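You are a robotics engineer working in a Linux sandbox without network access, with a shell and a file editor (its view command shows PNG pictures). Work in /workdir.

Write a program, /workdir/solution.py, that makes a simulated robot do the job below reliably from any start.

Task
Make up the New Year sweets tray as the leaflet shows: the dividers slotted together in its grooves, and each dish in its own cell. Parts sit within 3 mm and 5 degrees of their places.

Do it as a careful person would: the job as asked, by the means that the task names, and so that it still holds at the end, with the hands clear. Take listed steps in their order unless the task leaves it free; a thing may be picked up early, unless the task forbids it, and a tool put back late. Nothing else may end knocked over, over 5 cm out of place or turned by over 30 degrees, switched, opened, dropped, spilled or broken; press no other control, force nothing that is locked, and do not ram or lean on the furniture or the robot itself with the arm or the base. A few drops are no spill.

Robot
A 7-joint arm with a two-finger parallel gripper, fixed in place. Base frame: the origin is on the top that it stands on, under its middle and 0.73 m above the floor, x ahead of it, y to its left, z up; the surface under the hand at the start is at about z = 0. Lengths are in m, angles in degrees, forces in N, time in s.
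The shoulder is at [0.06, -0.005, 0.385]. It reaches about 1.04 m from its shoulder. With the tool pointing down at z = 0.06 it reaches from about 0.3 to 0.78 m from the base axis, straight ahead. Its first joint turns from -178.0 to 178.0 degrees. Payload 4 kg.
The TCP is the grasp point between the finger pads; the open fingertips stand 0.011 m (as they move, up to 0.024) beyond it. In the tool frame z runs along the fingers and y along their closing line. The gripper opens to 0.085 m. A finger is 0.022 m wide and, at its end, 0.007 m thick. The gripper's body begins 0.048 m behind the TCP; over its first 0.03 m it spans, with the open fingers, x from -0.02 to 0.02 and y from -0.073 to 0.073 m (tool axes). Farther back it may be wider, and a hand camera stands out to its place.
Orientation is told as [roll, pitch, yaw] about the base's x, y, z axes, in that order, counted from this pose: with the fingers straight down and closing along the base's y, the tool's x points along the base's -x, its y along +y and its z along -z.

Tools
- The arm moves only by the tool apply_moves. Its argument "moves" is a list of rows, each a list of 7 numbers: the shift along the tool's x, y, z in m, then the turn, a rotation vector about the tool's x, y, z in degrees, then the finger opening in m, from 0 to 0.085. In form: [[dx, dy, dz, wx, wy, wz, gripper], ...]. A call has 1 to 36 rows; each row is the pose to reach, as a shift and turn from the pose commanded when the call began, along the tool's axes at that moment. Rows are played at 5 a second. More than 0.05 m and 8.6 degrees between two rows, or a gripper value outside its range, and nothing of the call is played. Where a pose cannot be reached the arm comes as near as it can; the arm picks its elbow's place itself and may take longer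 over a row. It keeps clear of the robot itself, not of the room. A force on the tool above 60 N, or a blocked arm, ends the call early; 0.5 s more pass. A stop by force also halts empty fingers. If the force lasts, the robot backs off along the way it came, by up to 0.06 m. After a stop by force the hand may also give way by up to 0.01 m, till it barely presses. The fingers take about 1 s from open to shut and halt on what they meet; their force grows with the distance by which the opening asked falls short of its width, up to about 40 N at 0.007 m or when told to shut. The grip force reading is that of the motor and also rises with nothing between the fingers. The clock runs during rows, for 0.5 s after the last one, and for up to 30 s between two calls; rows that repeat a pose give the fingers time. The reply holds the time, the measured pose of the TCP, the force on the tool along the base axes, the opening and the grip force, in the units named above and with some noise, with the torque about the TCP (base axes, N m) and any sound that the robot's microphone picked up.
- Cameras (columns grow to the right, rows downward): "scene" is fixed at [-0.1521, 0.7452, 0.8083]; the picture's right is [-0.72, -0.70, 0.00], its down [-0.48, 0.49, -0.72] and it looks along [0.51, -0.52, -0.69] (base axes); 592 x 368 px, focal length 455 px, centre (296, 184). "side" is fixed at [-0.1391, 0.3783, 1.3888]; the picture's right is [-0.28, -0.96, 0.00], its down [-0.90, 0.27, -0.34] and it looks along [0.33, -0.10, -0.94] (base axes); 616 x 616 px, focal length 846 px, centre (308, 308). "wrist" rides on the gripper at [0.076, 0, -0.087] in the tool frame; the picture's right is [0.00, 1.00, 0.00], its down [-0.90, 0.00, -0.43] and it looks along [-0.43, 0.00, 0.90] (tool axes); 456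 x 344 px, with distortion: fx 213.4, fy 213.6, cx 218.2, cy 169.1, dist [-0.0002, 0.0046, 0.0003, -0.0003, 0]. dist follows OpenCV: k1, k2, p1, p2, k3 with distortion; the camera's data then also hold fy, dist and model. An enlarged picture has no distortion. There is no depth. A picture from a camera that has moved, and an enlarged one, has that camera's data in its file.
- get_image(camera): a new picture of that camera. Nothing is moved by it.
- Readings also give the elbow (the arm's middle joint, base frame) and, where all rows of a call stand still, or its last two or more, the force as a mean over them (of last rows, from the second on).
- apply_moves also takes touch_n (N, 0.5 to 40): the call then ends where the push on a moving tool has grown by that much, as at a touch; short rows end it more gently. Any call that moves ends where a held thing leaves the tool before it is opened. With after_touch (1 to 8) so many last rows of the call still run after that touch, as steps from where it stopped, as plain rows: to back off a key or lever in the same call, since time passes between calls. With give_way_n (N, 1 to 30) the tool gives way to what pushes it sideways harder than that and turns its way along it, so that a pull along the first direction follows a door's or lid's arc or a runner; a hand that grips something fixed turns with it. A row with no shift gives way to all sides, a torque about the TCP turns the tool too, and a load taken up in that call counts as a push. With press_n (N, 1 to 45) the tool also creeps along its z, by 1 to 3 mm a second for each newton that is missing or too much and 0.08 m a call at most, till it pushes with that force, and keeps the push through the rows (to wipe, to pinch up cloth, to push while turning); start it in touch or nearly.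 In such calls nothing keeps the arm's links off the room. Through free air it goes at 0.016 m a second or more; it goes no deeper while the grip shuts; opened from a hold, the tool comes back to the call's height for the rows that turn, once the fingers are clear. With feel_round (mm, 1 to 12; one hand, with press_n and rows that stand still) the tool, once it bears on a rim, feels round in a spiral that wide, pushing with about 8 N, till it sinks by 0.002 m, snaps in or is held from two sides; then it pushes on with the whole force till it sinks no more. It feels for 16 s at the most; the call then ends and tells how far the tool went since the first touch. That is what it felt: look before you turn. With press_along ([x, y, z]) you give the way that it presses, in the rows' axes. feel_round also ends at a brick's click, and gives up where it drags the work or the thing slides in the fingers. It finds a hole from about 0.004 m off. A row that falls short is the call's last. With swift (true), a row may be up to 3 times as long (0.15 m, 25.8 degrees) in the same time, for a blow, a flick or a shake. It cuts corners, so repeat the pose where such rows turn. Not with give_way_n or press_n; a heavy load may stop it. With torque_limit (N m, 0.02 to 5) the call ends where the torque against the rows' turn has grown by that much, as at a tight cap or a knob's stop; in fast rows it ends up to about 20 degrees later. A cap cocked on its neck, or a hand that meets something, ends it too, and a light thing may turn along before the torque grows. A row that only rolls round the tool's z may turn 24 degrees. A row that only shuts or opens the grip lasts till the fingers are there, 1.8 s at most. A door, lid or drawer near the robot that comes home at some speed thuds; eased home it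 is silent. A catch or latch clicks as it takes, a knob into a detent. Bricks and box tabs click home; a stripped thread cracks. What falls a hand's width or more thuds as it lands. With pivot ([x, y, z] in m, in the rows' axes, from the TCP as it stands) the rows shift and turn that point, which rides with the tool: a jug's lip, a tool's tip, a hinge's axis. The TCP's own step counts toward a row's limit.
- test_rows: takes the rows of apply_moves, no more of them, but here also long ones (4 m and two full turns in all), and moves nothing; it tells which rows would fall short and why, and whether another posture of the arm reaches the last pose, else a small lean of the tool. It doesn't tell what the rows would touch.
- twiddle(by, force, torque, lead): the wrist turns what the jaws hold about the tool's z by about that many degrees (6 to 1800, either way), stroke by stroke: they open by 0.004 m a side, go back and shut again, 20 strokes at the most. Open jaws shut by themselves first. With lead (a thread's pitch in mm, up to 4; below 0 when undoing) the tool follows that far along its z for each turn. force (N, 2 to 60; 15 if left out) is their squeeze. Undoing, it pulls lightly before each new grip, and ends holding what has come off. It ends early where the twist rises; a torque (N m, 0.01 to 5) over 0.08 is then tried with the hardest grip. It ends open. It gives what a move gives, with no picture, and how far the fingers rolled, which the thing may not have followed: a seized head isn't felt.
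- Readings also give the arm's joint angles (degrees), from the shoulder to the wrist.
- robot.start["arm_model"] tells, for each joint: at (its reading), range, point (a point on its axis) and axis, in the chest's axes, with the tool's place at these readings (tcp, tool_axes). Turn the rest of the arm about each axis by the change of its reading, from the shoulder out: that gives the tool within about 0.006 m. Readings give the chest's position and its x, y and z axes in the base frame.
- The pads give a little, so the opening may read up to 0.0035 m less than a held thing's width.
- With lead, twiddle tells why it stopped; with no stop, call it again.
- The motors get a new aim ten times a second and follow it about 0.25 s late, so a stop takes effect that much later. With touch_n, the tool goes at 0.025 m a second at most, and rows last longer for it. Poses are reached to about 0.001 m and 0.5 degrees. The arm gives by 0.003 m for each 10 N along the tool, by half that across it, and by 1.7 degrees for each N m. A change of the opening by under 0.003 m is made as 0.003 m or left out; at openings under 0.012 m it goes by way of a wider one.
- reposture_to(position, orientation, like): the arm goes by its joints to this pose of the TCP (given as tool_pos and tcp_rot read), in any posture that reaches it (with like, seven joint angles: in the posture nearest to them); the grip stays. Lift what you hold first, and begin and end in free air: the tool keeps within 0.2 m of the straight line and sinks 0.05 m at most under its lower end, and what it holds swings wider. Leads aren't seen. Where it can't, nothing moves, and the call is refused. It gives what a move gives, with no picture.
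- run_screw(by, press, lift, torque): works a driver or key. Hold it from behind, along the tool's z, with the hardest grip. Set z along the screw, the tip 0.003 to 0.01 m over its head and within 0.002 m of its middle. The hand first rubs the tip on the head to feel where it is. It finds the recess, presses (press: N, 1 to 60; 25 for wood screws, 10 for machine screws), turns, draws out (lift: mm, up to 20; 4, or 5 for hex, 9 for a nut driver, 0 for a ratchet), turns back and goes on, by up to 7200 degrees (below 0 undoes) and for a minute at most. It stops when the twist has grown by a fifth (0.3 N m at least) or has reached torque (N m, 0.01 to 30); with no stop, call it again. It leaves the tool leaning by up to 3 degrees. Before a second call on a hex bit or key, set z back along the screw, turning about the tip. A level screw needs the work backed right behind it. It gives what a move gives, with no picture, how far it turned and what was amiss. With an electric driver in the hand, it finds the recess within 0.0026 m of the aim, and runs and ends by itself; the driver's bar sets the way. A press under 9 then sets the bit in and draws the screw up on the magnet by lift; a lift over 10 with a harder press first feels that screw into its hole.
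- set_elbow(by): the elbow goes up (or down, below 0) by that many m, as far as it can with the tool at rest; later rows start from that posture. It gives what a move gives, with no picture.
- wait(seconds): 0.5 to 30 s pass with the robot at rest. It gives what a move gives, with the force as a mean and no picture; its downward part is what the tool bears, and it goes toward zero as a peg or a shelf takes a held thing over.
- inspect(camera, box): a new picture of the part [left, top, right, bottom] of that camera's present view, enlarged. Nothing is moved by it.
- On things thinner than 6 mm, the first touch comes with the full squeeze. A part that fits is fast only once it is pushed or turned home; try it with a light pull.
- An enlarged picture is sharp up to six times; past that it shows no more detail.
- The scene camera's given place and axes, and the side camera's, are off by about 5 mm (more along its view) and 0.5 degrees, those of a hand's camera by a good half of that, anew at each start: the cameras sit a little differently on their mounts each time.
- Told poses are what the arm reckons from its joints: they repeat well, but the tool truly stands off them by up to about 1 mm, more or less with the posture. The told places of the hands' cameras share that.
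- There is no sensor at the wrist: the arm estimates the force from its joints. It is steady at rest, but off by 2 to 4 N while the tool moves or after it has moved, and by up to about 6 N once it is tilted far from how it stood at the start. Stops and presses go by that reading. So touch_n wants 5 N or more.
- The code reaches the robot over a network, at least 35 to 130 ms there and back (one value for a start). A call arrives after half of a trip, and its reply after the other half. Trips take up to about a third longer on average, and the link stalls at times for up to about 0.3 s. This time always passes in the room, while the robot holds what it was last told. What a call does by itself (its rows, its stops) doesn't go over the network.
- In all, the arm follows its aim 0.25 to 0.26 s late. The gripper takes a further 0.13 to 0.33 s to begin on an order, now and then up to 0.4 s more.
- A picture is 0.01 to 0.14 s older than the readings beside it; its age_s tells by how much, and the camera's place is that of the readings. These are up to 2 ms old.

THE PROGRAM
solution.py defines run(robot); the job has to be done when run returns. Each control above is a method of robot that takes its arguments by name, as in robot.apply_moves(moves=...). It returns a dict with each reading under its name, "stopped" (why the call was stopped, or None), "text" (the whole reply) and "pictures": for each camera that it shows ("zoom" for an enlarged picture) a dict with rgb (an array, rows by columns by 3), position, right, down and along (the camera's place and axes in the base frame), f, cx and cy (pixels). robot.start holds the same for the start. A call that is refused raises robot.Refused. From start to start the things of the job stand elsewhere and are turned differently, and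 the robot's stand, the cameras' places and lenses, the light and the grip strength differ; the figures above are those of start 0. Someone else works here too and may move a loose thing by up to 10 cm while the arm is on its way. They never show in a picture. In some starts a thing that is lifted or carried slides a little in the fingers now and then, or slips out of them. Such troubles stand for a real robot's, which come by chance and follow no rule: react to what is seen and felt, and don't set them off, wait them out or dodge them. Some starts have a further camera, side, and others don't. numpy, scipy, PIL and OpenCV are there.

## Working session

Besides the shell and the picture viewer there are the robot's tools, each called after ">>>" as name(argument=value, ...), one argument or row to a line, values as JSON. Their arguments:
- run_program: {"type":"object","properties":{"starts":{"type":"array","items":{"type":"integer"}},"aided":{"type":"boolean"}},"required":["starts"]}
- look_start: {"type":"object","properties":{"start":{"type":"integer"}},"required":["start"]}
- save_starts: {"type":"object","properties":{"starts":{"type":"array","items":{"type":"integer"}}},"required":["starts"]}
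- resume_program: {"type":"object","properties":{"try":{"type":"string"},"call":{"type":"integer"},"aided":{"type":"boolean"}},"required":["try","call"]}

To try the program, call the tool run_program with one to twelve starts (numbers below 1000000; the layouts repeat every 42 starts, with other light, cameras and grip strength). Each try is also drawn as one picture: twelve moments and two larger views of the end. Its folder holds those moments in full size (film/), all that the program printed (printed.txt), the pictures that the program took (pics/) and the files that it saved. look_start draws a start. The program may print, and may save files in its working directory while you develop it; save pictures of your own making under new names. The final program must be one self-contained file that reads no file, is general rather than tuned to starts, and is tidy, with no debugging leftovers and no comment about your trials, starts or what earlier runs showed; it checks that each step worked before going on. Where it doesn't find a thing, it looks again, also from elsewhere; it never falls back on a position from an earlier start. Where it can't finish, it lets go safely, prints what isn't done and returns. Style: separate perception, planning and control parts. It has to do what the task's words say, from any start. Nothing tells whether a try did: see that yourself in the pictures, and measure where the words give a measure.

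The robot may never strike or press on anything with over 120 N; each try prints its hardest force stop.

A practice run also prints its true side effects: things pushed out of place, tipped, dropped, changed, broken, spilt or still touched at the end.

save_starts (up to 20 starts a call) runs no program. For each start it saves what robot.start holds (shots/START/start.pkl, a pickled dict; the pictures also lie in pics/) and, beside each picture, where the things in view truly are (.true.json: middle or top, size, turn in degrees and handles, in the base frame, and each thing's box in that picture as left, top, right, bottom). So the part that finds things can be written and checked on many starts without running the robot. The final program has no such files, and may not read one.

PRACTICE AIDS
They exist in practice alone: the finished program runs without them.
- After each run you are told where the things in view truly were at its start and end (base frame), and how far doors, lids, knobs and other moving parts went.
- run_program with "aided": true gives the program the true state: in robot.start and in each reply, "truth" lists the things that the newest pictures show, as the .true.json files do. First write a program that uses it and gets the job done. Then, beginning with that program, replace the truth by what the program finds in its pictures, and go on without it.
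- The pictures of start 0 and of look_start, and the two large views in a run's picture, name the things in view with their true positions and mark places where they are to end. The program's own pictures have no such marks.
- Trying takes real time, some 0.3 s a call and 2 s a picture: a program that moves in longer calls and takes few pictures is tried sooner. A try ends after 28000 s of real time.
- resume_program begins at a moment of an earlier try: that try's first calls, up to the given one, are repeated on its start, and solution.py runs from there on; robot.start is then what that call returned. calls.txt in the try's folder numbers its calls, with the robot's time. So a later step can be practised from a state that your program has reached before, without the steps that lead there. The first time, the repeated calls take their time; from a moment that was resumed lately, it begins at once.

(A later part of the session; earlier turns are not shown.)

View /workdir/v/a.png

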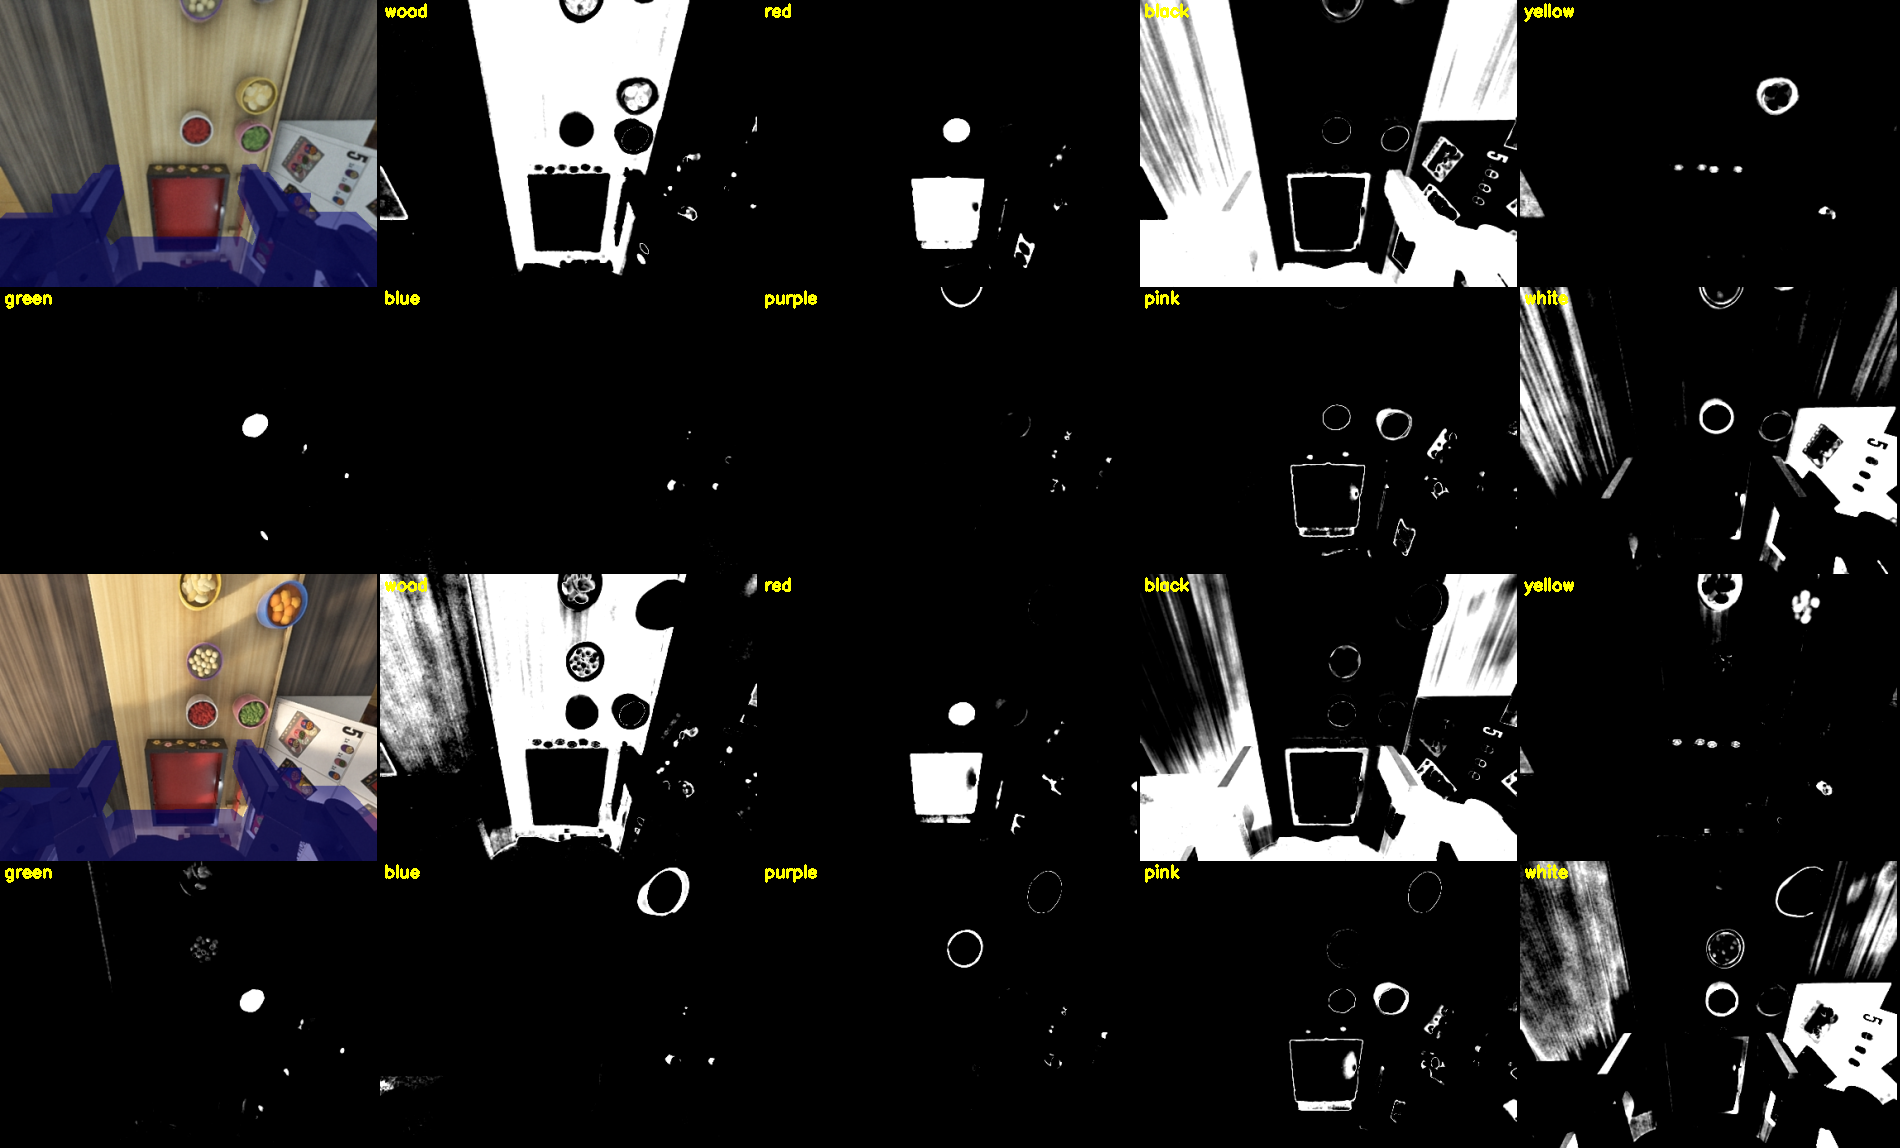

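```bash
cd /workdir && ls && wc -l src/*.py && cat src/p0_header.py src/p1_geometry.py
```

```text
base.py
dev.py
dumptruth.py
e1.py
e2.py
e3.py
e4.py
e5.py
e6.py
lib.py
mont.py
pics
runs
shots
solution.py
src
start0
t1.py
t2.py
t3.py
t4.py
t5.py
t6.py
t7.py
tr.py
v
   31 src/p0_header.py
  179 src/p1_geometry.py
  224 src/p2a_camera.py
  199 src/p2b_things.py
   80 src/p4_control.py
  713 total
"""Makes up the New Year sweets tray as its leaflet shows."""

import itertools
from dataclasses import dataclass, field

import cv2
import numpy as np
from scipy import ndimage
from scipy.optimize import least_squares, linear_sum_assignment
from scipy.spatial.transform import Rotation

# The robot (m, degrees).
SHOULDER = np.array([0.06, 0.0, 0.385])
UPPER_ARM, FOREARM, TOOL_LENGTH = 0.421, 0.314, 0.31
MID_TWIST = -178.0  # the tool's yaw, counted from the arm's bearing, with the last joint centred
FULL_OPENING = 0.085
CAMERA_PLACE = np.array([0.076, 0.0, -0.087])

# The kit (m). Heights count from the table.
BOARD_SIZE = np.array([0.32, 0.86])
BOARD_TOP, BOARD_LIP = 0.012, 0.026
TRAY_SIZE = np.array([0.165, 0.24])
TRAY_WALL, TRAY_FLOOR, TRAY_RIM = 0.010, 0.024, 0.054
CELL_PITCH = 0.075
LONG, SHORT = 0.227, 0.152
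DIVIDER_THICKNESS, DIVIDER_HEIGHT = 0.005, 0.030
RACK_FLOOR = 0.004
DISH_RADIUS, DISH_HEIGHT, DISH_WALL = 0.028, 0.044, 0.002
DISH_PROFILE = ((0.028, 0.022), (0.0273, -0.014), (0.022, -0.022))  # radius at height over the middle


# ----------------------------------------------------------------------------
# Geometry
# ----------------------------------------------------------------------------

UP = np.array([0.0, 0.0, 1.0])
TOOL_DOWN = np.diag([-1.0, 1.0, -1.0])


def unit(vector):
    vector = np.asarray(vector, float)
    return vector / np.maximum(np.linalg.norm(vector, axis=-1, keepdims=True), 1e-12)


def turn(rotation_vector):
    """The matrix of a rotation vector in degrees."""
    return Rotation.from_rotvec(rotation_vector, degrees=True).as_matrix()


def turn_between(start, end):
    """The shortest rotation vector, in degrees, that takes one direction to another."""
    axis = np.cross(start, end)
    angle = np.degrees(np.arctan2(np.linalg.norm(axis), np.dot(start, end)))
    return unit(axis) * angle


def angle_between(start, end):
    return float(np.linalg.norm(turn_between(start, end)))


def heading(degrees):
    """The level direction at this angle from the base's x axis."""
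    return np.array([np.cos(np.radians(degrees)), np.sin(np.radians(degrees)), 0.0])


def bearing(vector):
    """The angle of a vector about the vertical, in degrees."""
    return float(np.degrees(np.arctan2(vector[1], vector[0])))


def wrapped(angle, about=0.0, period=360.0):
    """The equivalent of an angle that lies nearest to another."""
    return about + (angle - about + period / 2) % period - period / 2


def level(point, height):
    return np.array([point[0], point[1], height])


def gap(first, second):
    """The level distance between two points."""
    return float(np.hypot(first[0] - second[0], first[1] - second[1]))


class Pose:
    """A pose of the tool: the TCP's place, a yaw that counts whole turns, and a lean."""

    def __init__(self, place, yaw, lean=(0.0, 0.0, 0.0)):
        self.place = np.array(place, float)
        self.yaw = float(yaw)
        self.lean = np.array(lean, float)
        self.axes = turn(self.lean) @ turn(UP * self.yaw) @ TOOL_DOWN

    @classmethod
    def from_axes(cls, place, axes, near_yaw=None):
        """The pose with these axes; its yaw is the one that suits the wrist, or that near a given one."""
        lean = turn_between(-UP, axes[:, 2])
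        yaw = bearing((turn(-lean) @ axes @ TOOL_DOWN)[:, 0])
        if near_yaw is None:
            near_yaw = bearing(place - TOOL_LENGTH * axes[:, 2] - SHOULDER) + MID_TWIST
        return cls(place, wrapped(yaw, near_yaw), lean)

    @property
    def tilt(self):
        return float(np.linalg.norm(self.lean))

    def at(self, place):
        return Pose(place, self.yaw, self.lean)

    def shifted(self, shift):
        return self.at(self.place + shift)

    def at_height(self, height):
        return self.at(level(self.place, height))

    def toward(self, other, share):
        return Pose(self.place + share * (other.place - self.place),
                    self.yaw + share * (other.yaw - self.yaw),
                    self.lean + share * (other.lean - self.lean))

    def swing_to(self, other):
        """A bound on the angle that the tool turns through on the way to another pose."""
        return abs(other.yaw - self.yaw) + float(np.linalg.norm(other.lean - self.lean))

    def to_base(self, points):
        return self.place + np.asarray(points) @ self.axes.T

    def to_tool(self, points):
        return (np.asarray(points) - self.place) @ self.axes


def fingertip(opening):
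    """How far the fingertips stand beyond the TCP; they swing forward on a link as they shut."""
    return 0.011 + np.sqrt(0.0572 ** 2 - (opening / 2 - 0.0053) ** 2) - 0.0434


@dataclass
class Body:
    """A rigid thing: its middle, its own axes as columns, and its extent along them."""
    centre: np.ndarray
    axes: np.ndarray
    size: np.ndarray

    @classmethod
    def standing(cls, centre, yaw, size):
        return cls(np.array(centre, float), turn(UP * yaw), np.array(size, float))

    @property
    def yaw(self):
        return bearing(self.axes[:, 0])

    @property
    def up(self):
        return self.axes[:, 2]

    @property
    def tilt(self):
        return angle_between(self.up, UP)

    def to_base(self, points):
        return self.centre + np.asarray(points) @ self.axes.T

    def to_own(self, points):
        return (np.asarray(points) - self.centre) @ self.axes

    def moved(self, shift, rotation=np.eye(3)):
        """The body shifted, and turned about its middle, along the base's axes."""
        return Body(self.centre + shift, rotation @ self.axes, self.size)

    def carried(self, start, end):
        """Where the body goes when the tool that holds it moves from one pose to another."""
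        return Body(end.to_base(start.to_tool(self.centre)), end.axes @ start.axes.T @ self.axes, self.size)

    def box_distance(self, points):
        beyond = np.abs(self.to_own(points)) - self.size / 2
        return np.linalg.norm(np.maximum(beyond, 0), axis=-1) + np.minimum(beyond.max(axis=-1), 0)

    def cylinder_distance(self, points):
        own = self.to_own(points)
        beyond = np.stack([np.hypot(own[..., 0], own[..., 1]), np.abs(own[..., 2])], axis=-1) - self.size[1:] / 2
        return np.linalg.norm(np.maximum(beyond, 0), axis=-1) + np.minimum(beyond.max(axis=-1), 0)


def dish_at(centre, up=UP):
    """A dish with its mouth facing along up."""
    return Body(np.array(centre, float), turn(turn_between(UP, unit(up))),
                np.array([2 * DISH_RADIUS, 2 * DISH_RADIUS, DISH_HEIGHT]))


def circle(radius, height, count=48):
    angles = np.arange(count) * 2 * np.pi / count
    return np.stack([radius * np.cos(angles), radius * np.sin(angles), np.full(count, height)], axis=1)


def hand_parts(opening):
    """The gripper as tapered blocks in the tool frame, each an array of 2 x 2 x 2 corners."""
    half, tip = opening / 2, fingertip(opening)

    def block(half_width, front, back):
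        return np.array([[[(x, y, z) for x in (-half_width, half_width)] for y in (inner, outer)]
                         for inner, outer, z in (front, back)])

    finger = [block(0.011, (half, half + 0.007, tip), (half, half + 0.007, tip - 0.038)),
              block(0.008, (half, half + 0.0135, tip - 0.005), (half, half + 0.0145, tip - 0.040)),
              block(0.0195, (half, half + 0.016, tip - 0.037), (0.004, 0.024, -0.075)),
              block(0.014, (half + 0.01, half + 0.034, tip - 0.043), (0.02, 0.073, -0.075))]
    palm = block(0.02, (-0.02, 0.02, -0.048), (-0.045, 0.045, -0.078))
    return finger + [part * [1, -1, 1] for part in finger] + [palm]
```

```bash
cd /workdir && cat src/p2a_camera.py src/p2b_things.py
```

```text
# ----------------------------------------------------------------------------
# Perception: pictures, colours and outlines
# ----------------------------------------------------------------------------

WOOD_CHROMA = np.array([0.08, -0.28])

# Hue (degrees), its tolerance, and the band of saturation, in the chroma plane of View.tones.
PAINTS = {
    "wood": (-74, 16, 0.17, 0.44),
    "red": (-4, 15, 0.40, 3.0),
    "orange": (-58, 12, 0.50, 3.0),
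    "yellow": (-77, 13, 0.46, 3.0),
    "green": (-122, 26, 0.20, 3.0),
    "blue": (114, 30, 0.14, 3.0),
    "purple": (50, 25, 0.18, 3.0),
    "pink": (-2, 22, 0.17, 0.50),
    "cream": (-79, 18, 0.13, 0.70),
}
# Each dish, named by its colour, with the colour of its sweets.
SWEETS = {"yellow": "cream", "green": "white", "white": "red",
          "blue": "orange", "pink": "green", "purple": "cream"}


def ramp(value, middle, width):
    """A soft step from 0 to 1."""
    return np.clip(0.5 + (value - middle) / width, 0.0, 1.0)


def likeness(tones, colour):
    """How well tones match a named colour, from 0 to 1."""
    saturation, light = np.hypot(tones[..., 0], tones[..., 1]), tones[..., 2]
    if colour == "white":
        return ramp(saturation, 0.17, -0.08) * ramp(light, -0.42, 0.25)
    if colour == "black":
        return ramp(saturation, 0.2, -0.1) * ramp(light, -0.3, -0.4)
    hue, tolerance, least, most = PAINTS[colour]
    off_hue = np.abs(wrapped(np.degrees(np.arctan2(tones[..., 1], tones[..., 0])) - hue))
    return (ramp(off_hue, tolerance, -0.6 * tolerance)
            * ramp(saturation, least, 0.04 + 0.2 * least) * ramp(saturation, most, -0.12))


def log_tones(rgb):
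    """Two chroma values and a lightness for each colour; a tint of the light only shifts them."""
    logs = np.log(np.asarray(rgb, np.float32) + 8)
    return np.stack([logs[..., 0] - logs[..., 1], logs[..., 2] - logs[..., 1], logs.mean(axis=-1)], axis=-1)


def sample(image, pixels):
    """The image's values at places between its pixels."""
    if image.ndim == 3:
        return np.stack([sample(image[..., k], pixels) for k in range(image.shape[2])], axis=-1)
    return ndimage.map_coordinates(image, [pixels[..., 1], pixels[..., 0]], order=1, mode="nearest")


@dataclass
class Calibration:
    """What a camera is off by: its mount (a shift and a turn in its own axes) and the tones of grey."""
    mount: np.ndarray = field(default_factory=lambda: np.zeros(6))
    grey: np.ndarray = field(default_factory=lambda: np.array([0.03, -0.03, 5.0]))


class View:
    """A picture with its camera. For the wrist camera, hand is the tool's pose and opening."""

    def __init__(self, picture, calibration, hand=None):
        self.rgb = picture["rgb"].astype(np.float32)
        self.calibration = calibration
        self.hand = hand
        self.size = np.array(self.rgb.shape[1::-1])
        self.focal = np.array([picture["f"], picture.get("fy", picture["f"])])
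        self.centre = np.array([picture["cx"], picture["cy"]]) - 0.5
        self.told_place = np.array(picture["position"], float)
        left, _, right = np.linalg.svd(np.stack([picture[k] for k in ("right", "down", "along")], axis=1))
        self.told_axes = left @ right
        self.remount(calibration.mount)
        self.hidden = self._hand_mask()

    def remount(self, mount):
        self.place = self.told_place + self.told_axes @ mount[:3]
        self.axes = self.told_axes @ Rotation.from_rotvec(mount[3:]).as_matrix()

    def _hand_mask(self):
        mask = np.zeros(self.rgb.shape[:2], np.uint8)
        if self.hand:
            pose, opening = self.hand
            slack = 0.001 if self.calibration.mount.any() else 0.005
            for part in hand_parts(opening):
                corners = part.reshape(-1, 3)
                corners = corners + slack * np.sign(corners - corners.mean(axis=0))
                cv2.fillConvexPoly(mask, cv2.convexHull(self.project(pose.to_base(corners)).astype(np.int32)), 1)
        return mask > 0

    def project(self, points):
        local = (np.asarray(points) - self.place) @ self.axes
        return self.centre + self.focal * local[..., :2] / np.maximum(local[..., 2:], 1e-3)

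    def rays(self, pixels):
        flat = (np.asarray(pixels) - self.centre) / self.focal
        return unit(np.concatenate([flat, np.ones_like(flat[..., :1])], axis=-1) @ self.axes.T)

    def pixel_size(self, points):
        return np.maximum((points - self.place) @ self.axes[:, 2], 1e-3) / self.focal[0]

    def shows(self, pixels):
        """Whether pixels lie in the picture and clear of the hand."""
        index = np.clip(pixels, 0, self.size - 1).round().astype(int)
        inside = np.all((pixels >= 1) & (pixels <= self.size - 2), axis=-1)
        return inside & ~self.hidden[index[..., 1], index[..., 0]]

    def tones(self, rgb):
        return log_tones(rgb) - self.calibration.grey

    def colour_map(self, colour):
        return likeness(self.tones(cv2.GaussianBlur(self.rgb, (0, 0), 0.6)), colour).astype(np.float32)


def find_edges(view, points, ahead, span, colour):
    """Looks across an outline for where a body of this colour ends; the body lies left of the way ahead.

    Gives the edges' pixels, the outline's normals, and which places were in view and showed an edge.
    """
    pixels, scale = view.project(points), view.pixel_size(points)
    along = unit(view.project(ahead) - pixels)
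    normals = np.stack([-along[:, 1], along[:, 0]], axis=1)
    typical = float(np.median(scale))
    step = max(0.5, span / typical / 30)
    side = max(2, int(round(max(1.6, 0.0009 / typical, 1.5 * step) / step)))
    count = int(np.ceil(span / typical / step)) + side
    offsets = np.arange(-count, count + 1) * step
    lines = pixels[:, None] + offsets[:, None] * normals[:, None]
    spread = max(1.0, 0.0004 / typical)
    rgb = np.mean([sample(view.rgb, lines + k * spread * along[:, None]) for k in (-1, 0, 1)], axis=0)
    slope = ndimage.gaussian_filter1d(rgb, max(1.0, 0.9 / step), axis=1, order=1) / step
    strength = np.linalg.norm(slope, axis=-1)
    member = colour(view.tones(rgb)) if callable(colour) else likeness(view.tones(rgb), colour)
    clear = view.shows(lines)
    inner, middle, outer = slice(0, -2 * side), slice(side, -side), slice(2 * side, None)
    peak = (strength >= np.roll(strength, 1, axis=1)) & (strength > np.roll(strength, -1, axis=1))
    score = (np.sqrt(strength[:, middle]) * peak[:, middle] * clear[:, inner] * clear[:, outer]
             * np.maximum(member[:, inner] - 0.8 * member[:, outer], 0)
             * (1 - 0.5 * (offsets[middle] / offsets[-1]) ** 2))
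    rows, best = np.arange(len(points)), score.argmax(axis=1)
    before, top, after = (strength[rows, best + side + k] for k in (-1, 0, 1))
    fine = np.clip(0.5 * (after - before) / np.maximum(2 * top - before - after, 1e-6), -1, 1)
    edges = pixels + (offsets[best + side] + fine * step)[:, None] * normals
    in_view = clear[:, count - side] & clear[:, count + side]
    return edges, normals, in_view, in_view & (score[rows, best] > 0.4)


class Outline:
    """The edges that one view shows of a body, tied to the body's own points."""

    def __init__(self, view, body, contour, span, colour):
        own, ahead = contour(body, body.to_own(view.place))
        edges, normals, in_view, found = find_edges(view, body.to_base(own), body.to_base(ahead), span, colour)
        self.view, self.in_view = view, int(in_view.sum())
        self.own, self.edges, self.normals = own[found], edges[found], normals[found]

    def misses(self, body):
        """How far, in m, each edge lies off the body's outline."""
        points = body.to_base(self.own)
        return np.sum((self.edges - self.view.project(points)) * self.normals, axis=1) * self.view.pixel_size(points)


def fit_body(views, body, contour, colour, freedom, spans, frame=np.eye(3)):
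    """Fits a body to its outlines, searching less widely each time.

    freedom holds how far it may be shifted (m) and turned (degrees) along the frame's axes.
    Gives the body and the share of its visible outline that the pictures bear out.
    """
    freedom = np.asarray(freedom, float)
    free = np.flatnonzero(freedom)

    def placed(values):
        change = np.zeros(6)
        change[free] = values * freedom[free]
        return body.moved(frame @ change[:3], turn(frame @ change[3:]))

    def misses(values):
        fitted = placed(values)
        return np.concatenate([outline.misses(fitted) for outline in outlines])

    values = np.zeros(len(free))
    for span in spans:
        outlines = [Outline(view, placed(values), contour, span, colour) for view in views]
        noise = span / 5
        if sum(len(outline.own) for outline in outlines) < 8:
            return body, 0.0
        values = least_squares(lambda v: np.append(misses(v) / noise, 0.5 * v), values,
                               loss="cauchy", max_nfev=15).x
    tolerance = max(0.0004, 0.7 * max(view.pixel_size(body.centre) for view in views if view.size.any()))
    agreed = np.sum(np.abs(misses(values)) < tolerance)
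    return placed(values), float(agreed / max(sum(outline.in_view for outline in outlines), 20))


def straight_edges(corners, counts, inset):
    """Points along the sides of a polygon, and points a little ahead of them."""
    points, ahead = [], []
    for start, end, count in zip(corners, np.roll(corners, -1, axis=0), counts):
        length = np.linalg.norm(end - start)
        margin = min(inset, 0.3 * length)
        distances = np.linspace(margin, length - margin, count)[:, None]
        points.append(start + distances * (end - start) / length)
        ahead.append(start + (distances + 0.001) * (end - start) / length)
    return np.concatenate(points), np.concatenate(ahead)


def top_corners(size):
    return np.array([[1, -1, 1], [1, 1, 1], [-1, 1, 1], [-1, -1, 1]]) * np.asarray(size) / 2


def silhouette(points, eye, count):
    """Evenly spread points on the outline of a convex body as seen from the eye, and points ahead."""
    sight = turn(turn_between(UP, unit(points.mean(axis=0) - eye)))
    local = (points - eye) @ sight
    flat = local[:, :2] / local[:, 2:]
    ring = cv2.convexHull(flat.astype(np.float32), clockwise=True, returnPoints=False)[:, 0]
    ring = np.append(ring, ring[0])
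    length = np.append(0, np.cumsum(np.linalg.norm(np.diff(flat[ring], axis=0), axis=1)))
    stations = (np.arange(count) + 0.5) / count * length[-1]
    return [np.stack([np.interp(at, length, points[ring, k]) for k in range(3)], axis=1)
            for at in (stations, stations + 0.1 / count * length[-1])]


# ----------------------------------------------------------------------------
# Perception: the things of the job
# ----------------------------------------------------------------------------

class Plan:
    """The table within the arm's reach, seen from above on a grid."""

    STEP = 0.004
    GRID = np.stack(np.meshgrid(np.arange(0.0, 0.72, STEP), np.arange(-0.6, 1.0, STEP), indexing="ij"), axis=-1)

    @classmethod
    def points(cls, height):
        return np.dstack([cls.GRID, np.full(cls.GRID.shape[:2], height)])

    @classmethod
    def paint(cls, views, colour, height):
        """The colour's likeness at this height, mostly from the views that look down most steeply."""
        points = cls.points(height)
        total, weights = np.zeros((2,) + points.shape[:2], np.float32)
        for view in views:
            pixels = view.project(points)
            weight = view.shows(pixels) * unit(view.place - points)[..., 2] ** 12
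            total += weight * sample(view.colour_map(colour), pixels)
            weights += weight
        return total / np.maximum(weights, 1e-12)

    @classmethod
    def mean_over(cls, values, size, yaw, hole=(0.0, 0.0)):
        """The mean of the values over a turned rectangle, less a hole, about each place."""
        reach = int(np.hypot(*size) / 2 / cls.STEP) + 2
        offsets = np.stack(np.meshgrid(*[np.arange(-reach, reach + 1) * cls.STEP] * 2, indexing="ij"), axis=-1)
        own = np.abs(offsets @ turn(UP * yaw)[:2, :2])
        outer, inner = (ramp(own, np.array(s) / 2, -cls.STEP).prod(axis=-1) * any(s) for s in (size, hole))
        kernel = (outer - inner).astype(np.float32)
        return cv2.filter2D(values, -1, kernel / kernel.sum(), borderType=cv2.BORDER_CONSTANT)

    @classmethod
    def best(cls, score_at, yaws):
        """The highest score over all places and these yaws, with its place and yaw."""
        found = []
        for yaw in yaws:
            score = score_at(yaw)
            index = np.unravel_index(score.argmax(), score.shape)
            found.append((float(score[index]), cls.GRID[index], float(yaw)))
        return max(found, key=lambda item: item[0])


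def spot_tray(view):
    """The tray, roughly: a red floor in a dark frame."""
    red, black = (Plan.paint([view], colour, TRAY_RIM) for colour in ("red", "black"))
    inner = TRAY_SIZE - 2 * TRAY_WALL

    def score_at(yaw):
        return (Plan.mean_over(red, inner, yaw) - Plan.mean_over(red, TRAY_SIZE + 0.03, yaw, TRAY_SIZE)
                + 0.5 * Plan.mean_over(black, TRAY_SIZE, yaw, inner))

    score, place, yaw = Plan.best(score_at, np.arange(-90, 90, 5))
    if score < 0.6:
        return None
    height = TRAY_RIM - BOARD_TOP
    return Body.standing(level(place, TRAY_RIM - height / 2), yaw, np.append(TRAY_SIZE, height))


def tray_contour(tray, eye):
    """The outer edges of the rim that stand out against the board."""
    points, ahead = straight_edges(top_corners(tray.size), (40, 28, 40, 28), 0.006)
    outward = np.cross(unit(ahead - points), UP)
    free = np.sum((eye - points) * outward, axis=1) < -0.004
    return points[free], ahead[free]


def fit_tray(views, tray, spans=(0.004, 0.002)):
    return fit_body(views, tray, tray_contour, "black", (spans[0], spans[0], 0, 0, 0, 2), spans)


def balance_colours(views, tray, calibration):
    """Takes the tones of grey from the wood round the tray."""
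    ring = tray.to_base(straight_edges(top_corners(tray.size + 0.06), (40,) * 4, 0.0)[0])
    ring[:, 2] = BOARD_TOP
    tones = np.concatenate([log_tones(sample(view.rgb, view.project(ring)[view.shows(view.project(ring))]))
                            for view in views])
    calibration.grey = np.median(tones, axis=0) - np.append(WOOD_CHROMA, -0.1)


def calibrate(views, tray, calibration):
    """Finds the wrist camera's mount together with the tray, from views of it from several sides."""
    spread = np.array([0.003] * 3 + [0.005] * 3 + [0.02, 0.02, 3.0])

    def placed(values):
        change = values * spread
        for view in views:
            view.remount(change[:6])
        return tray.moved(np.append(change[6:8], 0), turn(UP * change[8]))

    def misses(values):
        fitted = placed(values)
        return np.concatenate([outline.misses(fitted) for outline in outlines])

    values = np.zeros(9)
    for span in (0.014, 0.006, 0.003, 0.002):
        outlines = [Outline(view, placed(values), tray_contour, span, "black") for view in views]
        values = least_squares(lambda v: np.append(misses(v) / (span / 8), 2 * v), values, loss="soft_l1").x
    if np.sum(np.abs(misses(values)) < 0.0007) < 0.6 * max(sum(o.in_view for o in outlines), 200):
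        return None
    calibration.mount = values[:6] * spread[:6]
    return placed(values)


def find_board(views, tray):
    """The board: pale wood on the dark table."""
    wood = Plan.paint(views, "wood", BOARD_TOP)

    def score_at(yaw):
        return (Plan.mean_over(wood, BOARD_SIZE, yaw, BOARD_SIZE - 0.05)
                - Plan.mean_over(wood, BOARD_SIZE + 0.05, yaw, BOARD_SIZE))

    score, place, yaw = Plan.best(score_at, tray.yaw + np.arange(-90, 90, 3))
    if score < 0.35:
        return None
    board = Body.standing(level(place, BOARD_TOP / 2), yaw, np.append(BOARD_SIZE, BOARD_TOP))
    return fit_body(views, board, lambda body, eye: straight_edges(top_corners(body.size), (60, 30, 60, 30), 0.01),
                    "wood", (0.01, 0.01, 0, 0, 0, 2), (0.012, 0.006))[0]


def spot_dividers(views, lengths, free):
    """For each length, a red strip that long where the plan is free, roughly; None where there is none."""
    red = Plan.paint(views, "red", BOARD_TOP + 0.02) * free
    found = []
    for length in lengths:
        def score_at(yaw):
            strip = Plan.mean_over(red, (length, 0.008), yaw)
            return (strip - Plan.mean_over(red, (length + 0.06, 0.008), yaw, (length, 0.008)) * 0.5
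                    - Plan.mean_over(red, (length, 0.07), yaw, (length, 0.045)))

        score, place, yaw = Plan.best(score_at, np.arange(-90, 90, 3))
        divider = Body.standing(level(place, BOARD_TOP + RACK_FLOOR + DIVIDER_HEIGHT / 2), yaw,
                                (length, DIVIDER_THICKNESS, DIVIDER_HEIGHT))
        found.append(divider if score > 0.3 else None)
        if score > 0.3:
            red = red * (divider.box_distance(Plan.points(divider.centre[2])) > 0.02).astype(np.float32)
    return found


def divider_contour(divider, eye):
    """The rim of a divider's top face."""
    return straight_edges(top_corners(divider.size), (6, 60, 6, 60), 0.002)


DISH_HULL = np.concatenate([circle(radius, height) for radius, height in DISH_PROFILE])


def dish_contour(dish, eye):
    """A dish's silhouette, and the lip's inner edge where it stands before the sweets."""
    points, ahead = silhouette(DISH_HULL, eye, 72)
    if unit(eye)[2] > np.cos(np.radians(35)):
        # Seen so steeply, the glossy wall mirrors the board.
        on_lip = points[:, 2] > DISH_HEIGHT / 2 - 1e-4
        points, ahead = points[on_lip], ahead[on_lip]
    lip = circle(DISH_RADIUS - DISH_WALL, DISH_HEIGHT / 2)
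    sight = unit(eye - lip)
    near = (np.sum(sight[:, :2] * lip[:, :2], axis=1) > -0.1 * DISH_RADIUS) & (sight[:, 2] > 0.25)
    return np.concatenate([points, lip[near]]), np.concatenate([ahead, (lip @ turn(UP))[near]])


def dish_patches():
    """Points on a dish with their normals and areas, and which of them are sweets."""
    top, half = DISH_HEIGHT / 2, DISH_RADIUS
    rings = [(half, z, 12, None, 2 * np.pi * half * 0.011) for z in (-0.016, -0.005, 0.006, 0.017)]
    rings += [(half - 0.001, top, 16, 1, 0.0006), (0.012, -top, 5, -1, 0.0009), (0.021, -top, 9, -1, 0.0011),
              (0.007, top - 0.003, 4, 1, 0.0005), (0.017, top - 0.003, 8, 1, 0.001)]
    points, normals, areas = [], [], []
    for radius, height, count, facing, area in rings:
        ring = circle(radius, height, count) @ turn(UP * height * 1000)
        points.append(ring)
        normals.append(unit(ring * [1, 1, 0]) if facing is None else np.tile(UP * facing, (count, 1)))
        areas.append(np.full(count, area / count))
    points = np.concatenate(points)
    return points, np.concatenate(normals), np.concatenate(areas), np.arange(len(points)) >= len(points) - 12


def dish_scores(views, colour, centres, ups):
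    """How well a dish's colours show in the views, for each place and each way that its mouth may face."""
    own, normals, areas, sweets = dish_patches()
    total, seen = np.zeros((2, len(ups), len(centres)))
    for view in views:
        maps = [view.colour_map(name) for name in (colour, SWEETS[colour])]
        for k, up in enumerate(ups):
            axes = dish_at(np.zeros(3), up).axes
            points = centres[k][:, None] + own @ axes.T
            pixels = view.project(points)
            facing = np.sum(unit(view.place - points) * (normals @ axes.T), axis=-1)
            weight = areas * np.maximum(facing - 0.1, 0) * view.shows(pixels)
            wall = sample(maps[0], pixels)
            match = np.where(sweets, np.maximum(0.6 * sample(maps[1], pixels), 0.3 * wall), wall)
            total[k] += np.sum(weight * match, axis=1)
            seen[k] += weight.sum(axis=1)
    return total / np.maximum(seen, 0.0015)
```

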